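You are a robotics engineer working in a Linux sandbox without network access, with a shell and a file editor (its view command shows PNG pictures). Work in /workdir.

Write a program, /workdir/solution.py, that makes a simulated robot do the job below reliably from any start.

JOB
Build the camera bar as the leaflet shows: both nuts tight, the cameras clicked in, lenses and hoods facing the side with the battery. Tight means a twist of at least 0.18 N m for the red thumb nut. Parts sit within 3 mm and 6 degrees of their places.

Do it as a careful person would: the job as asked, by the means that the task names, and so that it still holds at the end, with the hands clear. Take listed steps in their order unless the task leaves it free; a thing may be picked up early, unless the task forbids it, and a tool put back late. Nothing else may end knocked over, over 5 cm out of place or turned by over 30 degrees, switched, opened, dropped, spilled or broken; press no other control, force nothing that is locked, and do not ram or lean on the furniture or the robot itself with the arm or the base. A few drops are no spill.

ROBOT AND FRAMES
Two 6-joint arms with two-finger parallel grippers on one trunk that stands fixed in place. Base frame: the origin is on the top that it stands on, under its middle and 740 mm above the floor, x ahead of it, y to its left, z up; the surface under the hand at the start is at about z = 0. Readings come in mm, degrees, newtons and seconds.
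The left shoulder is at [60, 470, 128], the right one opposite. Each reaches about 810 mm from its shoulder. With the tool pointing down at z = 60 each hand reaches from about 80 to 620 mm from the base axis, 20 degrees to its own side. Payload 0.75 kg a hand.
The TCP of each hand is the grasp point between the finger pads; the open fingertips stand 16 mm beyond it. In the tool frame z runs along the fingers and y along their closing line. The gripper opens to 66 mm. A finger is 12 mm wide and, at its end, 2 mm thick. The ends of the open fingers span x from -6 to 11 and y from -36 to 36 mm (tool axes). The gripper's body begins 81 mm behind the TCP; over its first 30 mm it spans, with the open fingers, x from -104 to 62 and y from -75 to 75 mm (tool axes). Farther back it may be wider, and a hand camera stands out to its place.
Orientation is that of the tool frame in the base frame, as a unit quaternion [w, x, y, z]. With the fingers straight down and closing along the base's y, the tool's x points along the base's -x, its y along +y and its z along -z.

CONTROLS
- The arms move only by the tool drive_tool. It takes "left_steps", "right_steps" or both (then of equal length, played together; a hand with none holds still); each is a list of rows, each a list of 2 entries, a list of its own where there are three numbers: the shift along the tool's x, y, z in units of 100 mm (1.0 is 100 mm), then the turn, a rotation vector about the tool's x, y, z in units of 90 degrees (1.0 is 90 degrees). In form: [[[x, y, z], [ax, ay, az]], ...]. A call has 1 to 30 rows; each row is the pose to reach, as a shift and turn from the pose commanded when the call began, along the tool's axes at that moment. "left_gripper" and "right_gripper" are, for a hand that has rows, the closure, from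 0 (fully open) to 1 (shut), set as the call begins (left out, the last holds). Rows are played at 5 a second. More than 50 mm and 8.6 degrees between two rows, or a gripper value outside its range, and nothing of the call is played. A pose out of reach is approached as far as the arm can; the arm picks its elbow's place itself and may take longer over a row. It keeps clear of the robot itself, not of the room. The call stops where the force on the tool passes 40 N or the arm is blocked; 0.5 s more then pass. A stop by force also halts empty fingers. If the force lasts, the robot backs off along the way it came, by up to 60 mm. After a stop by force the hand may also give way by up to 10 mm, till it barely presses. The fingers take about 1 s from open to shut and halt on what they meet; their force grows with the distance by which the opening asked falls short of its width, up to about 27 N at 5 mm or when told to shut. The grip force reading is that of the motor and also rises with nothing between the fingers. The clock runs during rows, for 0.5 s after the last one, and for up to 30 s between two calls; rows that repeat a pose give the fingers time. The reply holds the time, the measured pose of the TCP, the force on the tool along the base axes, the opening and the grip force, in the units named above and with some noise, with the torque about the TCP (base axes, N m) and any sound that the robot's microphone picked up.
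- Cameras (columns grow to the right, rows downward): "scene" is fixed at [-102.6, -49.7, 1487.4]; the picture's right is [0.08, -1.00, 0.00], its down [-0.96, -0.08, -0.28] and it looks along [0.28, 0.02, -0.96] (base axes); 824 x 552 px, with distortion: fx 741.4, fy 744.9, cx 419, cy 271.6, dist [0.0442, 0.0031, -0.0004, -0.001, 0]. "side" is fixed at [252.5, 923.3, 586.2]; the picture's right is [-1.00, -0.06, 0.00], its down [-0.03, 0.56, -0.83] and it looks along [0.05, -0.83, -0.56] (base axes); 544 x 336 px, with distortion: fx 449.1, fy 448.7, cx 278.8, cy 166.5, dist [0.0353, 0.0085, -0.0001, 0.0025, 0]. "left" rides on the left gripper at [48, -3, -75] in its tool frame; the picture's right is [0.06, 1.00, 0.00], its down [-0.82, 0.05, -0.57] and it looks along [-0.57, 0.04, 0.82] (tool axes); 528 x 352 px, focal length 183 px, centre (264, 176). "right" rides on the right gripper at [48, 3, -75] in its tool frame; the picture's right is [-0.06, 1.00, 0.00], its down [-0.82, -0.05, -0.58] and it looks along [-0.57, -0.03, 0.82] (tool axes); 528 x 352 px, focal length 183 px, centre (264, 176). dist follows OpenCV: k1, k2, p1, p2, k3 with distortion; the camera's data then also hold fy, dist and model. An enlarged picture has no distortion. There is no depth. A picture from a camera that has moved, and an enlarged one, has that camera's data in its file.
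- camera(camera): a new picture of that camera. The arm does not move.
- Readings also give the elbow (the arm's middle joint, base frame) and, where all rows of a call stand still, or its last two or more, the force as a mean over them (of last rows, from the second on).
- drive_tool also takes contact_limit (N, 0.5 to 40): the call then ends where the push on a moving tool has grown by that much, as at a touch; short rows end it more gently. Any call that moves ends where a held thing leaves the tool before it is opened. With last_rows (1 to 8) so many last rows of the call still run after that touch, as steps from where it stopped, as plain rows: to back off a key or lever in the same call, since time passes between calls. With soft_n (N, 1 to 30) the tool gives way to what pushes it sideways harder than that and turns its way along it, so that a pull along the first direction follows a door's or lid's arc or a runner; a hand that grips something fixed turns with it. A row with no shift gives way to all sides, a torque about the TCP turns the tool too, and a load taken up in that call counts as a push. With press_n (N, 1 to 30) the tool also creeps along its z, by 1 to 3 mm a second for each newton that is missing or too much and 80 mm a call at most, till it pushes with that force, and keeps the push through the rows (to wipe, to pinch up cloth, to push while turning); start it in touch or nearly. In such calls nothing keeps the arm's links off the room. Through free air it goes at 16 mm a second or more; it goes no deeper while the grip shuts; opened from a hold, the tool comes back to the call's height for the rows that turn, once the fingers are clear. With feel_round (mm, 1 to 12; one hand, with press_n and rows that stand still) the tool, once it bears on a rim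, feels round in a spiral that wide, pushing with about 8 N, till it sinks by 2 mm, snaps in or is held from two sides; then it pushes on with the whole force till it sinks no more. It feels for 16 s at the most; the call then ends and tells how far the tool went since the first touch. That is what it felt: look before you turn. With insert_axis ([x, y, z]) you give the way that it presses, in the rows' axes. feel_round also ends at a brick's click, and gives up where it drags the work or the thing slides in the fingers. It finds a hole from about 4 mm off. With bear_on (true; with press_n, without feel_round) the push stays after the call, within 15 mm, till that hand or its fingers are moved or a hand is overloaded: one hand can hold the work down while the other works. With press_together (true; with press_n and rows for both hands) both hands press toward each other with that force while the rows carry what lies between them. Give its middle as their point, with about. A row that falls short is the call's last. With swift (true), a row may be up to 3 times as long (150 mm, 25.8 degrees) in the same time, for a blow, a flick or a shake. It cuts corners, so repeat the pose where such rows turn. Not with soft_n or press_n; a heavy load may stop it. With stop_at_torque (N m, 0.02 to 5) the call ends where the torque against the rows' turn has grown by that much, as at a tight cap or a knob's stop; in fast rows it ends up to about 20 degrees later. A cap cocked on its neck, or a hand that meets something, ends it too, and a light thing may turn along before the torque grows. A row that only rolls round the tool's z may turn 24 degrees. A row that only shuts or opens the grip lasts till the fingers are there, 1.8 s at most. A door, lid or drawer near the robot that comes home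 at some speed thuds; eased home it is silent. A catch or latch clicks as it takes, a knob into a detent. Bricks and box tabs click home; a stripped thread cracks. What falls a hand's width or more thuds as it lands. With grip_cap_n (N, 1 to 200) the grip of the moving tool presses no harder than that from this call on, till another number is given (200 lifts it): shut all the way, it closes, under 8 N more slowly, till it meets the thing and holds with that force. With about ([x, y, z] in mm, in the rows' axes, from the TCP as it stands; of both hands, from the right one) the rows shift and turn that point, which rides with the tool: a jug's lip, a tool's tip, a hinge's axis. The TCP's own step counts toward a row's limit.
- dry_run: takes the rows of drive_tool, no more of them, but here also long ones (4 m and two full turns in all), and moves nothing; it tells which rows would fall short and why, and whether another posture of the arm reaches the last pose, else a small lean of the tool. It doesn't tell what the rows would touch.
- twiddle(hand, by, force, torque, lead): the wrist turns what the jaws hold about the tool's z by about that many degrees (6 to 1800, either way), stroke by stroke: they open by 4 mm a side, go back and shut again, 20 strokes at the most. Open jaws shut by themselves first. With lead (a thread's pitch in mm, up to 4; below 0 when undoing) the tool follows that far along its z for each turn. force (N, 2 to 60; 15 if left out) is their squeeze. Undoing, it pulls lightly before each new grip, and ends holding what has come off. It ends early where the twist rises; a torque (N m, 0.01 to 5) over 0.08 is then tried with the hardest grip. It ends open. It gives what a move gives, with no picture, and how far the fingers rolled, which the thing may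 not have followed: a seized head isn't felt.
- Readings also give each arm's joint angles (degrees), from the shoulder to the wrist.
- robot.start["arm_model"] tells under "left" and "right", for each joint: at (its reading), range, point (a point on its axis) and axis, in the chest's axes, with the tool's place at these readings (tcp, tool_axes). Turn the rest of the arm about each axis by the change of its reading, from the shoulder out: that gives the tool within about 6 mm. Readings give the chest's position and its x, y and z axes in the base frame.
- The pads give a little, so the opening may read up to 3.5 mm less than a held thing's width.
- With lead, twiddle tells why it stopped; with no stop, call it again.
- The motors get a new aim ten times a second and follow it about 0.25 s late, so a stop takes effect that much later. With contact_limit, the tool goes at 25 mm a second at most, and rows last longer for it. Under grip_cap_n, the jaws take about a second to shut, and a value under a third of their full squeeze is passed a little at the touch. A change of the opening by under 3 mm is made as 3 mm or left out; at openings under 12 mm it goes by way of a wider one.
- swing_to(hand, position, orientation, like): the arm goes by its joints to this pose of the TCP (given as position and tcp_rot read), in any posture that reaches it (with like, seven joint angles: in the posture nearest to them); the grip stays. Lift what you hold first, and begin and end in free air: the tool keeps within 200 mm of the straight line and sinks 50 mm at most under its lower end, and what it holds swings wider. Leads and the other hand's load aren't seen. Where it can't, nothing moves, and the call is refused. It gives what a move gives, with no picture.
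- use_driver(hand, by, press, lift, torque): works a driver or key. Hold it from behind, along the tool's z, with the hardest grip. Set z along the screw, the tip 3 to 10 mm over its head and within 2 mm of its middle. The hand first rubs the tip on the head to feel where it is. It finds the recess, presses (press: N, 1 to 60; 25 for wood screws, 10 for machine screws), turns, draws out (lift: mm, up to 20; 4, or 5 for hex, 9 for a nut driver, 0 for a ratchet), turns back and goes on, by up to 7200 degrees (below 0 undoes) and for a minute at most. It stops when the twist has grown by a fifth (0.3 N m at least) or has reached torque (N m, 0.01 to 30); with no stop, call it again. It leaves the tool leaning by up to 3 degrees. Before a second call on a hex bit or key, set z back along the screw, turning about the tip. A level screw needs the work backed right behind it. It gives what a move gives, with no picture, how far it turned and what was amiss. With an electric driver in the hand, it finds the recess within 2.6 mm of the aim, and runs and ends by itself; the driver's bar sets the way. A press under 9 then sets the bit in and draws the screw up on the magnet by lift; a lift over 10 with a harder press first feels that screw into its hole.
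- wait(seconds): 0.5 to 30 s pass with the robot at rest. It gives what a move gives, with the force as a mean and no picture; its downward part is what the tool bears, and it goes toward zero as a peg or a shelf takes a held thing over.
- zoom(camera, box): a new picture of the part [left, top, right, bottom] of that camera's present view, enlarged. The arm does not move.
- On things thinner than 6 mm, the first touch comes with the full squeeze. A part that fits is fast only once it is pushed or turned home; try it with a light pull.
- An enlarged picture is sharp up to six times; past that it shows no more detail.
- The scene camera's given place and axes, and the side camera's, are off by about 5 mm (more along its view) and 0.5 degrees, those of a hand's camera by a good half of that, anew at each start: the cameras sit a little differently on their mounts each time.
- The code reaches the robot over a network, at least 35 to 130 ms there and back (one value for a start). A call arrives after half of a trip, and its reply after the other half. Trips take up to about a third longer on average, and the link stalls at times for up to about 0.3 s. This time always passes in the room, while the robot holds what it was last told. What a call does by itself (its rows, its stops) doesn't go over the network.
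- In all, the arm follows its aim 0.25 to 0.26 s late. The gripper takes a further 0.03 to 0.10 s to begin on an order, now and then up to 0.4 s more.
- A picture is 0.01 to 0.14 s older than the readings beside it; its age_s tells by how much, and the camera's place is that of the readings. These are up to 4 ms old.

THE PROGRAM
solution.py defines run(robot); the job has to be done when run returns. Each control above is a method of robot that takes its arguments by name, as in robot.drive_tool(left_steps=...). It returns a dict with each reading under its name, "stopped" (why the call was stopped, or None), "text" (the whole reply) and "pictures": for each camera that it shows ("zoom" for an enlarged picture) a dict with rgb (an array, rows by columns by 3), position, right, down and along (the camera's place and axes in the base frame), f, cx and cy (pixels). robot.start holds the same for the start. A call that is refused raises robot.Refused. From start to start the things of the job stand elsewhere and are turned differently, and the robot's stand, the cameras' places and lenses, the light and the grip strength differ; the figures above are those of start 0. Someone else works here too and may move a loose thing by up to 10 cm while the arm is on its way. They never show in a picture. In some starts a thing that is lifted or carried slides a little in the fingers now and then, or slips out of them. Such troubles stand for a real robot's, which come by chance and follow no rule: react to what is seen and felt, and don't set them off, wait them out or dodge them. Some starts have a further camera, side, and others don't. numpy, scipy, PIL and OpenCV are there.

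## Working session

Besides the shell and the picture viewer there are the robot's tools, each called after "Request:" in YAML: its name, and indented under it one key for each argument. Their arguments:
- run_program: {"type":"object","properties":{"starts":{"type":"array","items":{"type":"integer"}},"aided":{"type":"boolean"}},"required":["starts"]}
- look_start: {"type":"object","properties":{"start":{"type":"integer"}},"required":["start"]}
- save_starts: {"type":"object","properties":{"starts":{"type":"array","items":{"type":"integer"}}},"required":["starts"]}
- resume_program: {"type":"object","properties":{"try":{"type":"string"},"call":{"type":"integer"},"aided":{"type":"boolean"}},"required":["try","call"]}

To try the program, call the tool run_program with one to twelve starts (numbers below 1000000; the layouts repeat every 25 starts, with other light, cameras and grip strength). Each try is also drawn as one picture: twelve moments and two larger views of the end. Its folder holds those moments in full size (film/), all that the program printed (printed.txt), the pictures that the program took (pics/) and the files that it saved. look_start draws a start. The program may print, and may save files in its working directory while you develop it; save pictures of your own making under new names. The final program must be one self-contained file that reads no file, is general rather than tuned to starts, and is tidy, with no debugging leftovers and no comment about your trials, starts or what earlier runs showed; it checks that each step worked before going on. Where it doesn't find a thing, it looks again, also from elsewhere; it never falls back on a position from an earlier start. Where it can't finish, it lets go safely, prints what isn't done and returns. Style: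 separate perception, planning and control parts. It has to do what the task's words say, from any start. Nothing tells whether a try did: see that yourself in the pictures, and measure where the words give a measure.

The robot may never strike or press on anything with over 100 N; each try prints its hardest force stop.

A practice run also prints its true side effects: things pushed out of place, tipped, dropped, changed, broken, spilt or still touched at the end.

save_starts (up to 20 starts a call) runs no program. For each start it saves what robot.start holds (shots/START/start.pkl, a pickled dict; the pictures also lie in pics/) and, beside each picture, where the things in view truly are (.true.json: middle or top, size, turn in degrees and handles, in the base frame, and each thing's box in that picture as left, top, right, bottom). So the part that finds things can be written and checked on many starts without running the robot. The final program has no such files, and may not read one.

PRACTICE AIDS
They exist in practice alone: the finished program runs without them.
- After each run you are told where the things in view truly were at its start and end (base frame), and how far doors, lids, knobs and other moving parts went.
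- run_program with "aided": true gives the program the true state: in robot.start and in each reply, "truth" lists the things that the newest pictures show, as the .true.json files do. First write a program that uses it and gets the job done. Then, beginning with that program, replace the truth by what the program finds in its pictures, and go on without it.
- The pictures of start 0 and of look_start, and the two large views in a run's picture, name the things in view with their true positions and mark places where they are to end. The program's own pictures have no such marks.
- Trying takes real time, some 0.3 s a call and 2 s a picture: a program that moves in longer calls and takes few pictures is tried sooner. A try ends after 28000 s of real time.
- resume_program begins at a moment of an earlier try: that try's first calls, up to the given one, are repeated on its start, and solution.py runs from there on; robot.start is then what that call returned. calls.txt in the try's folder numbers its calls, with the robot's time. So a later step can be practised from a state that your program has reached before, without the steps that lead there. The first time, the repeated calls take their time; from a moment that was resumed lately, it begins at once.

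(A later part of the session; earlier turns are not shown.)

```bash
cd /workdir; cut -c1-700 runs/034_start2/replies.txt | head -30; cat dev/harness.py
```

```text
1 swing_to {'hand': 'left', 'position': [351.92350702423664, 27.971896408005218, 226.65207472127634], 'orientation': [0.0035033278363217177, 0.0010100691137675253, 0.9999804830602902, -0.005073455722210795], 'like': [56.56375288660433, 48.62616271577887, 0.0, 12.528691481501937, -0.015825103917008258, 118.13876520000316, 56.44045599473435]} 
    time: 0.8 | left_position: [352.8, 26.5, 212.6] | left_tcp_rot: [-0.005, 0.001, 1.0, 0.007] | left_wrist_force: [-0.5, 1.3, -1.2] | left_ft_torque: [-0.09, 0.03, -0.02] | left_width: 66.0 | left_finger_force: 0.2 | left_joint angles: [56.5, 49.8, 0.0, 13.3, 0.1, 118.0, 56.4] | left_elbow: [208.0, 247.1, 276.0] | right_position: [311.5, -376.4, 279.9] | right_tcp_rot: [-0.002, 0.0, 1.0, -0.002] | right_wrist_force: [-2.3, -1.0, -1.9] | right_ft_torque: [0.06, -0.1, -0.01] | right_width: 66.0 | right_finger_force: 0.0 | right_joint angles: [20.5, -16.2, 0.0, 97.2, -0.1, 99.4, 20.4] | right_elbow: [35.0, -479.0, 433.1] | chest position: [-0.0, 0.1, 128.1] | chest axes: [[1.0, 0.0, 0.0], [0.
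2 drive_tool {} 
    time: 6.2 | left_position: [402.6, 420.8, 802.0] | left_tcp_rot: [0.857, 0.034, 0.51, -0.061] | left_wrist_force: [-0.2, -0.3, -6.9] | left_mean force: [-0.27, -0.27, -6.25] | left_ft_torque: [0.02, 0.2, -0.05] | left_width: 66.0 | left_finger_force: 0.0 | left_joint angles: [8.5, 10.2, 0.0, 1.2, -0.7, 50.1, 0.4] | left_elbow: [169.9, 454.1, 412.9] | right_position: [311.6, -376.3, 280.3] | right_tcp_rot: [-0.002, 0.0, 1.0, -0.002] | right_wrist_force: [-0.8, -1.5, -0.7] | right_mean force: [-1.75, -0.72, -1.38] | right_ft_torque: [0.08, -0.12, 0.03] | right_width: 66.0 | right_finger_force: 0.0 | right_joint angles: [20.5, -16.2, 0.0, 97.1, -0.2, 99.5, 20.4] | right_elbow: [35.0, -479.0
3 swing_to {'hand': 'left', 'position': [382.3203070878884, 423.82694803058473, 813.1150504918768], 'orientation': [0.8661890747410569, 0.03297557683298441, 0.4947909743249978, -0.06173321519476442], 'like': [8.446539680955164, -1.472911165533704, 0.0, 21.310142260689304, -0.752400346906791, 39.62073473051236, 0.5601610303980162]} 
    time: 7.3 | left_position: [401.6, 420.8, 803.0] | left_tcp_rot: [0.858, 0.034, 0.509, -0.061] | left_wrist_force: [0.6, -0.9, -5.0] | left_ft_torque: [-0.01, 0.05, -0.02] | left_width: 66.0 | left_finger_force: 0.0 | left_joint angles: [8.5, 10.1, 0.0, 1.2, -0.7, 50.0, 0.4] | left_elbow: [169.9, 454.1, 412.9] | right_position: [311.8, -376.5, 280.3] | right_tcp_rot: [-0.002, 0.0, 1.0, -0.002] | right_wrist_force: [-1.9, -0.8, -1.5] | right_ft_torque: [0.07, -0.08, 0.0] | right_width: 66.0 | right_finger_force: 0.1 | right_joint angles: [20.5, -16.2, 0.0, 97.1, -0.2, 99.5, 20.4] | right_elbow: [35.0, -479.0, 433.1] | chest position: [-0.0, 0.1, 128.1] | chest axes: [[1.0, 0.0, 0.0], [0.0
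4 drive_tool {} 
    time: 9.9 | left_position: [399.3, 421.4, 804.7] | left_tcp_rot: [0.86, 0.034, 0.506, -0.061] | left_wrist_force: [0.1, 0.1, -4.2] | left_mean force: [0.55, 0.08, -3.94] | left_ft_torque: [0.01, 0.05, 0.01] | left_width: 66.0 | left_finger_force: 0.0 | left_joint angles: [8.5, 9.6, 0.0, 1.7, -0.9, 49.7, 0.4] | left_elbow: [168.0, 453.9, 414.0] | right_position: [309.7, -377.4, 325.0] | right_tcp_rot: [0.006, -0.001, 1.0, 0.002] | right_wrist_force: [-4.3, -2.7, -4.9] | right_mean force: [-4.44, -2.01, -5.3] | right_ft_torque: [0.1, -0.16, -0.02] | right_width: 66.0 | right_finger_force: 0.0 | right_joint angles: [20.4, -15.3, 0.0, 87.5, -0.1, 107.1, 20.3] | right_elbow: [40.1, -478.0, 43
5 swing_to {'hand': 'right', 'position': [305.9679762287643, -378.81725126119375, 333.0934636734153], 'orientation': [0.02014082938546708, -0.0009347486674999082, 0.9997727620066398, 0.006920808204895064], 'like': [20.384556067718325, -16.66269241120605, 0.0, 87.1642603236218, -0.060893985824922094, 107.05850728300722, 20.258314588469652]} 
    time: 10.8 | left_position: [399.1, 421.4, 804.8] | left_tcp_rot: [0.86, 0.034, 0.506, -0.061] | left_wrist_force: [0.8, -0.1, -3.2] | left_ft_torque: [0.02, 0.07, 0.02] | left_width: 66.0 | left_finger_force: 0.0 | left_joint angles: [8.5, 9.6, 0.0, 1.7, -0.9, 49.7, 0.4] | left_elbow: [168.0, 453.9, 414.0] | right_position: [309.7, -377.3, 325.1] | right_tcp_rot: [0.006, -0.001, 1.0, 0.002] | right_wrist_force: [0.2, 1.1, -1.5] | right_ft_torque: [0.0, -0.13, 0.02] | right_width: 66.0 | right_finger_force: 0.1 | right_joint angles: [20.4, -15.3, 0.0, 87.5, -0.1, 107.1, 20.3] | right_elbow: [40.1, -478.0, 433.0] | chest position: [-0.0, 0.1, 128.1] | chest axes: [[1.0, 0.0, 0.0], [0.0, 1
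6 drive_tool {} 
    time: 13.4 | left_position: [378.6, 424.8, 817.8] | left_tcp_rot: [0.872, 0.036, 0.484, -0.06] | left_wrist_force: [2.2, -1.7, 8.4] | left_mean force: [1.51, -1.47, 9.33] | left_ft_torque: [-0.04, -0.19, 0.05] | left_width: 66.0 | left_finger_force: 0.1 | left_joint angles: [8.0, 8.1, 0.0, 1.6, 0.2, 48.3, -0.4] | left_elbow: [160.0, 456.3, 417.1] | right_position: [309.9, -377.5, 325.7] | right_tcp_rot: [0.007, 0.0, 1.0, 0.002] | right_wrist_force: [1.2, 0.6, -0.5] | right_mean force: [1.71, 0.73, -0.86] | right_ft_torque: [-0.01, -0.11, -0.03] | right_width: 66.0 | right_finger_force: 0.2 | right_joint angles: [20.4, -15.3, 0.0, 87.4, -0.1, 107.1, 20.3] | right_elbow: [38.9, -478.2, 432
7 swing_to {'hand': 'left', 'position': [357.6689040170669, 427.7772436221381, 827.995325611235], 'orientation': [0.880748894677366, 0.03475401653606202, 0.4684116688216704, -0.060531408135835255], 'like': [7.948558502905316, -3.0819931579283644, 0.0, 20.87994361183027, 0.30333572588395624, 38.23177741148891, -0.42351387496314924]} 
    time: 14.5 | left_position: [375.2, 425.0, 819.4] | left_tcp_rot: [0.874, 0.036, 0.481, -0.06] | left_wrist_force: [-0.7, -0.5, -8.8] | left_ft_torque: [0.02, 0.22, 0.0] | left_width: 66.0 | left_finger_force: 0.0 | left_joint angles: [8.1, 7.9, 0.0, 1.5, 0.1, 48.3, -0.4] | left_elbow: [159.1, 456.2, 417.0] | right_position: [309.9, -377.5, 325.8] | right_tcp_rot: [0.007, 0.0, 1.0, 0.002] | right_wrist_force: [1.7, 0.2, -0.6] | right_ft_torque: [-0.02, -0.12, 0.0] | right_width: 66.0 | right_finger_force: 0.0 | right_joint angles: [20.4, -15.4, 0.0, 87.4, 0.0, 107.1, 20.3] | right_elbow: [38.9, -478.2, 432.9] | chest position: [-0.0, 0.1, 128.1] | chest axes: [[1.0, 0.0, 0.0], [0.0, 1.0,
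8 drive_tool {} 
    time: 17.1 | left_position: [381.9, 426.5, 814.5] | left_tcp_rot: [0.868, 0.032, 0.492, -0.058] | left_wrist_force: [1.9, 1.4, 8.9] | left_mean force: [1.68, 0.69, 8.85] | left_ft_torque: [-0.02, -0.13, -0.05] | left_width: 66.0 | left_finger_force: 0.0 | left_joint angles: [7.9, 8.2, 0.0, 1.6, -0.5, 49.2, 0.2] | left_elbow: [160.9, 456.0, 416.0] | right_position: [309.8, -377.6, 326.2] | right_tcp_rot: [0.008, 0.0, 1.0, 0.003] | right_wrist_force: [1.7, 1.2, 1.3] | right_mean force: [1.67, 1.0, 0.3] | right_ft_torque: [0.05, -0.06, -0.02] | right_width: 66.0 | right_finger_force: 0.1 | right_joint angles: [20.4, -15.4, 0.0, 87.4, 0.0, 107.1, 20.3] | right_elbow: [38.9, -478.2, 432.9] | 
9 swing_to {'hand': 'left', 'position': [361.0353337543629, 429.2650907078609, 824.7827005699816], 'orientation': [0.8766624508652826, 0.03085739877751623, 0.47647519218634377, -0.05900982472900711], 'like': [7.890676570866673, -2.9642319787987415, 0.0, 20.875524506425762, -0.44459549736704396, 39.13012909153357, 0.3084331582666593]} 
    time: 18.2 | left_position: [379.2, 426.3, 816.1] | left_tcp_rot: [0.869, 0.032, 0.49, -0.058] | left_wrist_force: [-1.0, -0.2, -9.6] | left_ft_torque: [0.03, 0.18, -0.04] | left_width: 66.0 | left_finger_force: 0.1 | left_joint angles: [8.0, 7.8, 0.0, 2.0, -0.5, 49.0, 0.2] | left_elbow: [159.0, 456.0, 416.9] | right_position: [309.3, -377.4, 326.2] | right_tcp_rot: [0.008, 0.0, 1.0, 0.003] | right_wrist_force: [1.6, 0.6, 0.7] | right_ft_torque: [0.03, -0.08, -0.01] | right_width: 66.0 | right_finger_force: 0.1 | right_joint angles: [20.4, -15.4, 0.0, 87.4, 0.0, 107.1, 20.3] | right_elbow: [38.9, -478.2, 432.9] | chest position: [-0.0, 0.1, 128.1] | chest axes: [[1.0, 0.0, 0.0], [0.0, 1.
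10 drive_tool {} 
    time: 20.8 | left_position: [381.8, 426.4, 814.5] | left_tcp_rot: [0.868, 0.034, 0.492, -0.059] | left_wrist_force: [2.6, 1.2, 8.5] | left_mean force: [1.72, 0.73, 9.03] | left_ft_torque: [-0.08, -0.18, -0.04] | left_width: 66.0 | left_finger_force: 0.0 | left_joint angles: [7.7, 8.2, 0.0, 1.7, 0.1, 49.3, -0.1] | left_elbow: [160.9, 456.0, 416.0] | right_position: [309.2, -377.5, 326.4] | right_tcp_rot: [0.008, 0.0, 1.0, 0.003] | right_wrist_force: [1.9, 0.6, 0.6] | right_mean force: [1.85, 0.85, 0.2] | right_ft_torque: [-0.03, -0.08, 0.0] | right_width: 66.0 | right_finger_force: 0.1 | right_joint angles: [20.4, -15.5, 0.0, 87.4, 0.0, 107.2, 20.3] | right_elbow: [38.9, -478.2, 432.9] | 
11 swing_to {'hand': 'left', 'position': [360.86769339769137, 428.8331302442306, 824.6937466476768], 'orientation': [0.8763607004146353, 0.03296330767861157, 0.476763950140848, -0.0600123234156935], 'like': [7.690981566003118, -2.95851782417665, 0.0, 20.820656040276504, 0.24103104753409532, 39.23493110969757, -0.12573027485663]} 
    time: 21.9 | left_position: [377.4, 426.7, 816.8] | left_tcp_rot: [0.87, 0.034, 0.489, -0.058] | left_wrist_force: [-1.1, 1.0, -9.6] | left_ft_torque: [0.03, 0.2, -0.04] | left_width: 66.0 | left_finger_force: 0.0 | left_joint angles: [7.9, 7.9, 0.0, 1.6, -0.3, 49.2, -0.1] | left_elbow: [159.2, 456.0, 416.9] | right_position: [309.1, -377.6, 326.5] | right_tcp_rot: [0.008, 0.0, 1.0, 0.003] | right_wrist_force: [2.1, 0.8, 0.0] | right_ft_torque: [0.01, -0.05, -0.01] | right_width: 66.0 | right_finger_force: 0.2 | right_joint angles: [20.4, -15.5, 0.0, 87.4, 0.0, 107.2, 20.3] | right_elbow: [38.9, -478.2, 432.9] | chest position: [-0.0, 0.1, 128.1] | chest axes: [[1.0, 0.0, 0.0], [0.0, 1.0
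12 drive_tool {} 
    time: 24.5 | left_position: [380.5, 424.5, 815.9] | left_tcp_rot: [0.869, 0.036, 0.489, -0.06] | left_wrist_force: [2.0, 1.3, 8.7] | left_mean force: [1.76, 0.92, 8.79] | left_ft_torque: [-0.04, -0.19, -0.08] | left_width: 66.0 | left_finger_force: 0.0 | left_joint angles: [8.0, 8.2, 0.0, 1.6, 0.2, 48.9, -0.3] | left_elbow: [160.9, 455.9, 416.1] | right_position: [309.0, -377.7, 326.7] | right_tcp_rot: [0.009, 0.0, 1.0, 0.002] | right_wrist_force: [2.5, 0.7, 0.0] | right_mean force: [1.74, 0.91, 0.37] | right_ft_torque: [0.03, -0.03, -0.01] | right_width: 66.0 | right_finger_force: 0.0 | right_joint angles: [20.3, -15.5, 0.0, 87.4, 0.0, 107.2, 20.3] | right_elbow: [38.9, -478.2, 432.9] |
13 swing_to {'hand': 'left', 'position': [359.5479461679436, 427.18963666516754, 825.9847996556293], 'orientation': [0.8780756963964124, 0.03510523065149672, 0.47327093555002353, -0.06136216865843396], 'like': [8.002886706241744, -3.0197911191788913, 0.0, 20.896236103602433, 0.3157896037139412, 38.78661511000731, -0.36074111954047994]} 
    time: 25.6 | left_position: [378.6, 424.5, 816.8] | left_tcp_rot: [0.871, 0.035, 0.487, -0.06] | left_wrist_force: [-0.1, -0.9, -6.4] | left_ft_torque: [0.04, 0.17, 0.04] | left_width: 66.0 | left_finger_force: 0.2 | left_joint angles: [8.2, 8.1, 0.0, 1.5, -0.1, 48.9, -0.3] | left_elbow: [159.9, 456.2, 416.8] | right_position: [309.1, -377.7, 327.0] | right_tcp_rot: [0.009, 0.0, 1.0, 0.002] | right_wrist_force: [1.8, 1.1, -0.7] | right_ft_torque: [0.0, -0.02, 0.01] | right_width: 66.0 | right_finger_force: 0.1 | right_joint angles: [20.3, -15.5, 0.0, 87.4, 0.0, 107.2, 20.3] | right_elbow: [38.9, -478.2, 432.9] | chest position: [-0.0, 0.1, 128.1] | chest axes: [[1.0, 0.0, 0.0], [0.0, 1.0
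14 drive_tool {} 
    time: 28.2 | left_position: [380.8, 425.1, 815.5] | left_tcp_rot: [0.869, 0.036, 0.49, -0.061] | left_wrist_force: [1.7, -0.1, 8.3] | left_mean force: [1.71, 0.14, 8.81] | left_ft_torque: [-0.03, -0.18, -0.04] | left_width: 66.0 | left_finger_force: 0.1 | left_joint angles: [7.6, 8.2, 0.0, 1.6, 0.7, 49.1, -0.4] | left_elbow: [161.0, 457.0, 417.0] | right_position: [309.0, -377.8, 327.1] | right_tcp_rot: [0.009, 0.0, 1.0, 0.002] | right_wrist_force: [0.9, 0.7, 0.0] | right_mean force: [1.31, 0.7, 0.69] | right_ft_torque: [0.02, -0.04, 0.01] | right_width: 66.0 | right_finger_force: 0.0 | right_joint angles: [20.3, -15.6, 0.0, 87.4, 0.0, 107.2, 20.3] | right_elbow: [38.0, -477.9, 433.2] | 
15 swing_to {'hand': 'left', 'position': [359.81744270215825, 427.7147435778702, 825.561488721361], 'orientation': [0.8773984815765709, 0.035306846413875846, 0.47441058849835555, -0.06212829181684324], 'like': [7.684484480679723, -3.0359846520168547, 0.0, 20.911562424703277, 0.828395999246002, 38.93861871265365, -0.5097447412563303]} 
    time: 29.3 | left_position: [376.0, 425.4, 817.6] | left_tcp_rot: [0.871, 0.036, 0.486, -0.06] | left_wrist_force: [-1.0, 0.9, -10.2] | left_ft_torque: [-0.01, 0.2, -0.02] | left_width: 66.0 | left_finger_force: 0.1 | left_joint angles: [7.8, 7.8, 0.0, 1.7, 0.4, 49.0, -0.4] | left_elbow: [159.0, 456.1, 417.2] | right_position: [309.0, -377.8, 327.2] | right_tcp_rot: [0.009, 0.0, 1.0, 0.002] | right_wrist_force: [1.4, 1.0, 0.7] | right_ft_torque: [0.03, -0.04, -0.01] | right_width: 66.0 | right_finger_force: 0.1 | right_joint angles: [20.3, -15.6, 0.0, 87.4, 0.0, 107.2, 20.3] | right_elbow: [38.0, -477.9, 433.2] | chest position: [-0.0, 0.1, 128.1] | chest axes: [[1.0, 0.0, 0.0], [0.0, 1.


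# ---- development harness ----
import io as _io, os as _os, pickle as _pickle, time as _time, json as _json, traceback as _tb
np.set_printoptions(precision=2, suppress=True, linewidth=200)
_DEV = {"calls": 0, "job": None, "t0": _time.time(), "pics": 0}
_OPT = _json.load(open('/workdir/dev/options.json'))
def _fmt(a):
    if isinstance(a, (float, np.floating)): return '%.2f' % a
    if isinstance(a, tuple): return '(' + ' '.join(_fmt(x) for x in a) + ')'
    if isinstance(a, np.ndarray): return '[' + ' '.join('%g' % round(float(x), 2) for x in a.ravel()) + ']'
    return str(a)
class Halt(BaseException): pass
def log(*a):
    with open('log.txt', 'a') as f: print('%4d' % _DEV["calls"], *map(_fmt, a), file=f)
def note_call(control, arguments, reply):
    _DEV["calls"] += 1
    lines = [l for l in reply["text"].split('\n') if 'sound' in l.lower() or 'heard' in l.lower() or 'microphone' in l.lower()]
    if reply.get("stopped") or lines: log('    !', control, reply.get("stopped"), lines)
    with open('replies.txt', 'a') as f: print(_DEV["calls"], control, {k: v for k, v in arguments.items() if 'steps' not in k}, '\n   ', reply["text"].replace('\n', ' | '), file=f)
def note_lag(q, move, lag):
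    with open('lags.txt', 'a') as f: print(*np.r_[q, move, lag].round(3), file=f)
def extra_text(reply):
    return ' | '.join(l for l in reply["text"].split('\n') if not l.startswith(('left_', 'right_', 'chest', 'left joints', 'right joints')))
def describe(t):
    if t is None: return None
    return '%s cost %.1f %s tilt %s/%d end %s w %g' % (t.hand, t.cost, 'last' if t.last else 'relay', '-' if t.start is None else int(tilt_between((t.start @ t.grasp.pose)[:3, 2], -Z)), tilt_between((t.end @ t.grasp.pose)[:3, 2], -Z), _fmt(t.end[:3, 3].round()), t.grasp.width)
def keep_picture(view, items, tag):
    if not _OPT.get("pictures", True): return
    if tag in _OPT.get("views", ()):
        _os.makedirs('views', exist_ok=True); d = dict(vars(view), image=view.image.round().astype(np.uint8), blockers=[(s.corners, p) for s, p in view.blockers])
        _pickle.dump((d, [(next((k.name for k in PARTS + [FOOT] if k.shape is s), None), p) for s, p in items]), open('views/%04d_%s.pkl' % (_DEV["calls"], tag), 'wb'))
    im = (255 * (np.clip(view.image[:, :, ::-1], 0, 255) / 255.) ** 0.7).astype(np.uint8).copy()
    for k, (shape, pose) in enumerate(items):
        c = Contour(view, shape, pose, [it for j, it in enumerate(items) if j != k])
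        for p, h in zip(c.pixels, c.half):
            cv2.line(im, tuple(int(x) for x in (p - 0.4 * h) * 16), tuple(int(x) for x in (p + 0.4 * h) * 16), ((0, 255, 0), (255, 0, 255))[k % 2], 1, cv2.LINE_AA, 4)
    _os.makedirs('dbg', exist_ok=True); cv2.imwrite('dbg/%04d_%s.jpg' % (_DEV["calls"], tag), im)
class _P(_pickle.Pickler):
    def persistent_id(self, o):
        if o is _DEV.get("robot"): return "robot"
        return self.names.get(id(o))
class _U(_pickle.Unpickler):
    def persistent_load(self, n): return _DEV["robot"] if n == "robot" else globals()[n]
def checkpoint(tag, extra=None):
    job = _DEV["job"]; log('== checkpoint', tag, 'sim %.0f s, real %.0f s, cpu %.0f s' % (job.link.reading["time"], _time.time() - _DEV["t0"], _time.process_time()))
    job.scout.calibration.sightings = []
    _os.makedirs('state', exist_ok=True)
    with open('state/%d.pkl' % _DEV["calls"], 'wb') as f:
        p = _P(f); p.names = {id(v): k for k, v in globals().items() if isinstance(v, (type, Kind)) and (isinstance(v, Kind) or v.__module__ == __name__)}
        keep = vars(job).pop("look_round", None); p.dump((_DEV["calls"], job, extra))
        if keep: job.look_round = keep
    if tag == _OPT.get("stop"): raise Halt()
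def dev_begin(job):
    _DEV["robot"] = job.link.robot
    if job.link.reading.get("time", 1) > 0.5 or "left_position" not in job.link.reading: raise SystemExit
    _DEV["job"] = job
    return job
_run = run
def run(robot):
    _DEV["robot"] = robot
    if robot.start.get("time", 1) < 0.5:
        with contextlib.suppress(Halt): _run(robot)
        return
    _DEV["calls"], job, extra = _U(open(_OPT["resume"], 'rb')).load(); _DEV["job"] = job
    for old, new in zip(job.world.steps, leaflet_steps()):
        for k, v in vars(new).items():
            if k not in ("thing", "carriers", "fast") and (k not in vars(old) or k in ("place", "depth", "entry", "snug", "lean", "proud", "gate")): setattr(old, k, v)
    for s in job.world.steps:
        if "fast" not in vars(s): s.fast = s.thing is not None
    for o, k, v in ((job.world, "doubted", []), (job.world, "shunned", []), (job.world, "missed", None), (job.link, "clicks", 0), (job.handler, "intent", None)): vars(o).setdefault(k, v)
    job.look_round = lambda: None
    for t in job.world.things: vars(t).setdefault('vetted', True)
    for t in job.world.things: t.pose = frame(Rotation.from_matrix(t.pose[:3, :3]).as_matrix(), t.pose[:3, 3])
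    for arm in job.arms.values(): arm.synced = False
    try:
        if _OPT.get("script"): exec(open(_OPT["script"]).read(), globals()); script(job, extra)
        else: job.build()
    except Halt: pass
    except (Failure, Mishap) as trouble: job.give_up(trouble)
```

```bash
cd /workdir; cat src/a_geometry.py
```

```text
"""Builds the camera bar with two arms.

Lengths are in mm, angles in degrees unless a name says otherwise, poses are 4 x 4 matrices.
The file has five parts: geometry, perception, planning, control and the job itself.
"""
import contextlib
import copy
import itertools

import cv2
import numpy as np
from scipy.sparse.csgraph import dijkstra
from scipy.spatial import ConvexHull
from scipy.spatial.transform import Rotation

HANDS = ("left", "right")
X, Y, Z = np.eye(3)


class Failure(Exception):
    """A step that cannot be done."""


class Mishap(Exception):
    """Something that did not go as planned, and that a fresh look and another try may mend."""


# ======================================================================================
# GEOMETRY: poses
# ======================================================================================

def unit(v):
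    v = np.asarray(v, float)
    return v / np.maximum(np.linalg.norm(v, axis=-1, keepdims=True), 1e-12)


def shift(x=0.0, y=0.0, z=0.0):
    pose = np.eye(4)
    pose[:3, 3] = x, y, z
    return pose


def turn(axis, degrees):
    """A turn about the x (0), y (1) or z (2) axis."""
    c, s = np.cos(np.radians(degrees)), np.sin(np.radians(degrees))
    i, j = (axis + 1) % 3, (axis + 2) % 3
    pose = np.eye(4)
    pose[i, i], pose[i, j], pose[j, i], pose[j, j] = c, -s, s, c
    return pose


def frame(rotation, position):
    pose = np.zeros(np.shape(rotation)[:-2] + (4, 4))
    pose[..., :3, :3], pose[..., :3, 3], pose[..., 3, 3] = rotation, position, 1.0
    return pose


def inverse(pose):
    back = np.swapaxes(pose[..., :3, :3], -1, -2)
    return frame(back, -(back @ pose[..., :3, 3:])[..., 0])


def apply(pose, points):
    return np.asarray(points, float) @ pose[:3, :3].T + pose[:3, 3]


def rotation_vector(matrix):
    return np.degrees(Rotation.from_matrix(matrix[:3, :3]).as_rotvec())


def nudged(pose, twist):
    """The pose shifted by twist[:3] and turned about its origin by twist[3:], in its parent's axes."""
    spin = cv2.Rodrigues(np.radians(np.asarray(twist[3:], float)))[0]
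    return frame(spin @ pose[:3, :3], pose[:3, 3] + twist[:3])


def twist_between(a, b):
    """The twist for which nudged(a, twist) is b."""
    return np.r_[b[:3, 3] - a[:3, 3], rotation_vector(b[:3, :3] @ a[:3, :3].T)]


def gap_between(a, b):
    """Distance and angle between two poses."""
    twist = twist_between(a, b)
    return np.linalg.norm(twist[:3]), np.linalg.norm(twist[3:])


def doubt_in(pose, spreads):
    """The covariance of a twist with these spreads along and about the pose's own axes."""
    axes = np.kron(np.eye(2), pose[:3, :3])
    return axes @ np.diag(np.square(spreads)) @ axes.T


def yaw_of(pose):
    return np.degrees(np.arctan2(pose[1, 0], pose[0, 0]))


def tilt_between(a, b):
    """The angle between two directions."""
    return np.degrees(np.arccos(np.clip(unit(a) @ unit(b), -1.0, 1.0)))


# ======================================================================================
# GEOMETRY: shapes
# ======================================================================================

class Shape:
    """A rigid thing: convex solids, which hide and obstruct, and the edges that a picture shows.

    An edge runs from a to b between the faces with the outward normals n1 and n2. A rounded edge
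    is given by the axis of its rounding and the radius; one without normals is a rod.
    """

    def __init__(self):
        self.solids, self.corners, self._edges, self._table = [], [], [], None

    def solid(self, points):
        points = np.asarray(points, float)
        planes = ConvexHull(points).equations
        self.solids.append(planes[np.unique(planes.round(4), axis=0, return_index=True)[1]])
        self.corners.append(points)
        return self

    def edge(self, a, b, n1, n2, radius=0.0, weight=1.0):
        self._edges.append(np.r_[a, b, n1, n2, radius, weight])
        return self

    def block(self, low, high):
        return self.solid(list(itertools.product(*zip(low, high))))

    def outline(self, low, high, radius=0.0, corner=0.0, inward=False, top=1.0, sides=1.0, bottom=0.5):
        """The edges of a box, or of a box-shaped hole; corner is the radius of its upright edges."""
        low, high = np.array(low, float), np.array(high, float)
        sign = -1.0 if inward else 1.0
        corner = max(corner, radius)
        for axis in range(3):
            i, j = [k for k in range(3) if k != axis]
            for si, sj in itertools.product((-1, 1), repeat=2):
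                weight = sides if axis == 2 else top if sj > 0 else bottom
                if not weight:
                    continue
                rounding = corner if axis == 2 else radius
                a, b = low.copy(), high.copy()
                a[axis] += radius if axis == 2 else corner
                b[axis] -= radius if axis == 2 else corner
                a[i] = b[i] = (high[i] if si > 0 else low[i]) - sign * si * rounding
                a[j] = b[j] = (high[j] if sj > 0 else low[j]) - (sign if axis == 2 else 1) * sj * rounding
                n2 = np.eye(3)[j] * (sign * sj if axis == 2 else 1 if inward else sj)
                self.edge(a, b, np.eye(3)[i] * sign * si, n2, rounding, weight)
        return self

    def box(self, low, high, radius=0.0, corner=0.0, **weights):
        inset = 0.3 * np.array([max(corner, radius), max(corner, radius), radius])
        self.block(np.add(low, inset), np.subtract(high, inset))
        return self.outline(low, high, radius, corner, **weights)

    def fence(self, middle, inner, outer, z0, z1, radius=0.0, corner=0.0, bottom=0.5):
        """Four walls round an opening; inner and outer are their half sizes."""
        (x, y), (a, b), (c, d) = middle, inner, outer
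        c0, d0 = c - 0.3 * corner, d - 0.3 * corner
        for s in (-1, 1):
            self.block((x + s * a, y - d0, z0), (x + s * c0, y + d0, z1))
            self.block((x - c0, y + s * b, z0), (x + c0, y + s * d0, z1))
        self.outline((x - c, y - d, z0), (x + c, y + d, z1), radius, corner, bottom=bottom)
        return self.outline((x - a, y - b, z0), (x + a, y + b, z1), inward=True, sides=0, bottom=0.5)

    def ring(self, middle, radius, normal=Z, inward=False, weight=1.0, count=12):
        normal = np.asarray(normal, float)
        u = unit(np.cross(normal, X if abs(normal[0]) < 0.9 else Y))
        v = np.cross(normal, u)
        half = radius * np.pi / count * 0.8
        for angle in np.arange(count) * 2 * np.pi / count:
            out = np.cos(angle) * u + np.sin(angle) * v
            along, point = np.cross(normal, out) * half, middle + radius * out
            self.edge(point - along, point + along, -out if inward else out, normal, 0.0, weight)
        return self

    def rod(self, x, y, radius, z0, z1, weight=1.0):
        angles = np.arange(8) * np.pi / 4
        self.solid([(x + 0.97 * radius * np.cos(a), y + 0.97 * radius * np.sin(a), z)
                    for a in angles for z in (z0, z1)])
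        return self.edge((x, y, z0), (x, y, z1), (0, 0, 0), (0, 0, 0), radius, weight)

    def add(self, other, pose):
        """Takes in another shape at a pose."""
        self.solids += [planes @ inverse(pose) for planes in other.solids]
        self.corners += [apply(pose, points) for points in other.corners]
        for row in other.edges:
            self.edge(*apply(pose, row[:6].reshape(2, 3)), *row[6:12].reshape(2, 3) @ pose[:3, :3].T, *row[12:])
        return self

    @property
    def edges(self):
        if self._table is None:
            self._table = np.array(self._edges).reshape(-1, 14)
        return self._table

    @property
    def points(self):
        return np.vstack(self.corners)

    def hides(self, eye, points):
        """Which of the points cannot be seen from the eye; both are in the shape's frame."""
        hidden = np.zeros(len(points), bool)
        rays = points - eye
        for planes in self.solids:
            start = planes[:, :3] @ eye + planes[:, 3]
            slope = rays @ planes[:, :3].T
            slope[np.abs(slope) < 1e-9] = 1e-9
            reach = -start / slope
            enter = np.where(slope < 0, reach, 0.0).max(axis=1)
            leave = np.where(slope > 0, reach, 1.0).min(axis=1)
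            hidden |= np.maximum(enter, 0.0) < np.minimum(leave, 1.0)
        return hidden


class Boxes:
    """Oriented boxes that stand for a body in tests for collisions; the poses may have leading axes."""

    def __init__(self, poses, halves):
        self.poses, self.halves = poses, halves

    @classmethod
    def between(cls, *spans, margin=0.0):
        """Boxes from (low corner, high corner) pairs, grown by the margin."""
        spans = np.array(spans, float)
        return cls(np.array([shift(*middle) for middle in spans.mean(axis=1)]),
                   np.abs(spans[:, 1] - spans[:, 0]) / 2 + margin)

    @classmethod
    def join(cls, *groups):
        return cls(np.concatenate([g.poses for g in groups], axis=-3), np.concatenate([g.halves for g in groups]))

    def at(self, pose):
        return Boxes(pose[..., None, :, :] @ self.poses, self.halves)

    def __getitem__(self, which):
        return Boxes(self.poses[which], self.halves[which])

    def grown(self, margin):
        return Boxes(self.poses, self.halves + margin)

    def above(self, z):
        """Those of the boxes that reach higher than z."""
        return self[self.poses[:, 2, 3] + (np.abs(self.poses[:, 2, :3]) * self.halves).sum(axis=1) > z]

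    def shape(self):
        shape, signs = Shape(), np.array(list(itertools.product((-1, 1), repeat=3)))
        for pose, half in zip(self.poses, self.halves):
            shape.solid(apply(pose, signs * half))
        return shape

    def clearance(self, fixed, enough=30.0):
        """For each placing of these boxes, a lower bound of their distance from the fixed ones, up to enough."""
        poses = self.poses.reshape((-1,) + self.poses.shape[-3:])
        result = np.full(len(poses), enough)
        reach = np.einsum("nkij,kj->nki", np.abs(poses[..., :3, :3]), self.halves) + enough
        low, high = poses[..., :3, 3] - reach, poses[..., :3, 3] + reach
        for pose, half in zip(fixed.poses, fixed.halves):
            extent = np.abs(pose[:3, :3]) @ half
            n, k = np.nonzero(((low < pose[:3, 3] + extent) & (high > pose[:3, 3] - extent)).all(axis=-1))
            if len(n):
                np.minimum.at(result, n, self._apart(inverse(pose) @ poses[n, k], half, self.halves[k]))
        return result.reshape(self.poses.shape[:-3])

    @staticmethod
    def _apart(poses, a, b):
        """The widest gap along any separating axis between an unturned box a and boxes b at the poses."""
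        r, t = poses[:, :3, :3], poses[:, :3, 3]
        size = np.abs(r)
        faces = np.maximum(np.abs(t) - a - np.einsum("nij,nj->ni", size, b),
                           np.abs(np.einsum("nij,ni->nj", r, t)) - b - a @ size)
        i, j = [1, 2, 0], [2, 0, 1]
        edges = (np.abs(t[:, j, None] * r[:, i] - t[:, i, None] * r[:, j])
                 - a[i, None] * size[:, j] - a[j, None] * size[:, i]
                 - b[:, None, i] * size[:, :, j] - b[:, None, j] * size[:, :, i])
        edges = np.where(size < 0.999, edges / np.sqrt(np.maximum(1 - r ** 2, 1e-6)), -np.inf)
        return np.maximum(faces.max(axis=1), edges.max(axis=(1, 2)))


# ======================================================================================
# GEOMETRY: the arms
# ======================================================================================

class Kinematics:
    """One arm: waist, shoulder, elbow, forearm roll, wrist pitch and tool roll."""

    UPPER_ARM, FOREARM, HAND = np.array([59.55, 0.0, 300.0]), 300.0, 199.7
    LINK_TO_TOOL = np.array([[0.0, 0.0, 1.0], [0.0, 1.0, 0.0], [-1.0, 0.0, 0.0]])
    LOW = np.array([-150.0, -60.0, 22.0, -110.0, 8.0, -166.0])
    HIGH = np.array([150.0, 66.0, 160.0, 110.0, 119.0, 166.0])
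    UPPER_BOXES = Boxes.between(((-35, -58, 70), (35, 58, 260)), ((-35, -58, 260), (90, 58, 335)))
    FORE_BOXES = Boxes.between(((-35, -58, -35), (110, 58, 35)), ((110, -42, -42), (335, 42, 42)))
    BASE_BOXES = Boxes.join(*(Boxes.between(((-104, -43, 0), (104, 43, 24)), ((-66, -28, 0), (66, 28, 165)))
                              .at(turn(2, angle)) for angle in (0, 45, 90, 135)))

    def __init__(self, hand, start):
        model = start["arm_model"][hand]
        self.hand = hand
        self.shoulder = shift(*np.array(start["chest position"]).round() + model["point"][1])
        sense = np.sign(model["axis"][0][2])
        self.senses = np.array([sense, 1, 1, sense, 1, sense])

    def joints(self, reading):
        """The joint angles that agree best with the rounded readings of the joints and of the tool's pose."""
        rounded = np.array(reading[self.hand + "_joint angles"])[[0, 1, 3, 4, 5, 6]] * self.senses
        spin = Rotation.from_quat(np.roll(reading[self.hand + "_tcp_rot"], -1)).as_matrix()
        miss = twist_between(self.forward(rounded), frame(spin, reading[self.hand + "_position"]))
        jacobian, noise = self.jacobian(rounded), np.diag([0.09] * 3 + [0.04] * 3) / 0.03
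        return rounded + jacobian.T @ np.linalg.solve(jacobian @ jacobian.T + noise ** 2, miss)

    def jacobian(self, q, point=(0, 0, 0)):
        """The twist at a point of the tool for a degree of each joint."""
        here, *moved = self.forward(q + 0.01 * np.eye(7, 6, -1)) @ shift(*point)
        return np.array([twist_between(here, pose) for pose in moved]).T / 0.01

    @staticmethod
    def _spin(axis, degrees):
        c, s = np.cos(np.radians(degrees)), np.sin(np.radians(degrees))
        i, j = (axis + 1) % 3, (axis + 2) % 3
        matrix = np.zeros(np.shape(degrees) + (3, 3))
        matrix[..., axis, axis] = 1
        matrix[..., i, i], matrix[..., i, j], matrix[..., j, i], matrix[..., j, j] = c, -s, s, c
        return matrix

    def links(self, q):
        """The poses of the upper arm, the forearm and the tool, for any array of joint angles."""
        q = np.asarray(q, float)
        upper = self.shoulder[:3, :3] @ self._spin(2, q[..., 0]) @ self._spin(1, q[..., 1])
        fore = upper @ self._spin(1, q[..., 2] - 90)
        tool = fore @ self._spin(0, q[..., 3]) @ self._spin(1, q[..., 4]) @ self._spin(0, q[..., 5]) @ self.LINK_TO_TOOL
        elbow = self.shoulder[:3, 3] + upper @ self.UPPER_ARM
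        tcp = elbow + fore[..., 0] * self.FOREARM + tool[..., 2] * self.HAND
        return frame(upper, self.shoulder[:3, 3]), frame(fore, elbow), frame(tool, tcp)

    def forward(self, q):
        return self.links(q)[2]

    def body(self, q, in_hand):
        """The boxes of the arm, with those that ride on the tool."""
        upper, fore, tool = self.links(q)
        return Boxes.join(self.UPPER_BOXES.at(upper), self.FORE_BOXES.at(fore), in_hand.at(tool))

    def base(self):
        return self.BASE_BOXES.at(shift(*self.shoulder[:2, 3]))

    def solve(self, tool):
        """The joint angles for any array of tool poses; a pose beyond reach gives a stretched elbow."""
        tool = inverse(self.shoulder) @ tool
        wrist = tool[..., :3, 3] - tool[..., :3, 2] * self.HAND
        upper, fore = np.linalg.norm(self.UPPER_ARM), self.FOREARM
        crook = np.degrees(np.arctan2(self.UPPER_ARM[0], self.UPPER_ARM[2]))
        span = np.clip(np.linalg.norm(wrist, axis=-1), 20.0, upper + fore - 1e-6)
        rise = np.degrees(np.arctan2(wrist[..., 2], np.hypot(wrist[..., 0], wrist[..., 1])))
        waist = np.degrees(np.arctan2(wrist[..., 1], wrist[..., 0]))
        shoulder = 90 - rise - crook - np.degrees(np.arccos((upper ** 2 + span ** 2 - fore ** 2) / (2 * upper * span)))
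        elbow = 180 + crook - np.degrees(np.arccos((upper ** 2 + fore ** 2 - span ** 2) / (2 * upper * fore)))
        forearm = self._spin(2, waist) @ self._spin(1, shoulder + elbow - 90)
        m = np.swapaxes(forearm, -1, -2) @ tool[..., :3, :3] @ self.LINK_TO_TOOL.T
        hand = np.degrees([np.arctan2(m[..., 1, 0], -m[..., 2, 0]), np.arccos(np.clip(m[..., 0, 0], -1, 1)),
                           np.arctan2(m[..., 0, 1], m[..., 0, 2])])
        return np.stack([waist, shoulder, elbow, *hand], axis=-1)

    def room(self, q):
        """How many degrees are left to a joint's limit, or till the wrist is over the waist; not below zero in use."""
        upper, fore = np.radians(q[..., 1]), np.radians(q[..., 1] + q[..., 2])
        out = self.UPPER_ARM[0] * np.cos(upper) + self.UPPER_ARM[2] * np.sin(upper) + self.FOREARM * np.sin(fore)
        return np.minimum(np.minimum(q - self.LOW, self.HIGH - q).min(axis=-1), (out - 70) / 4)
```

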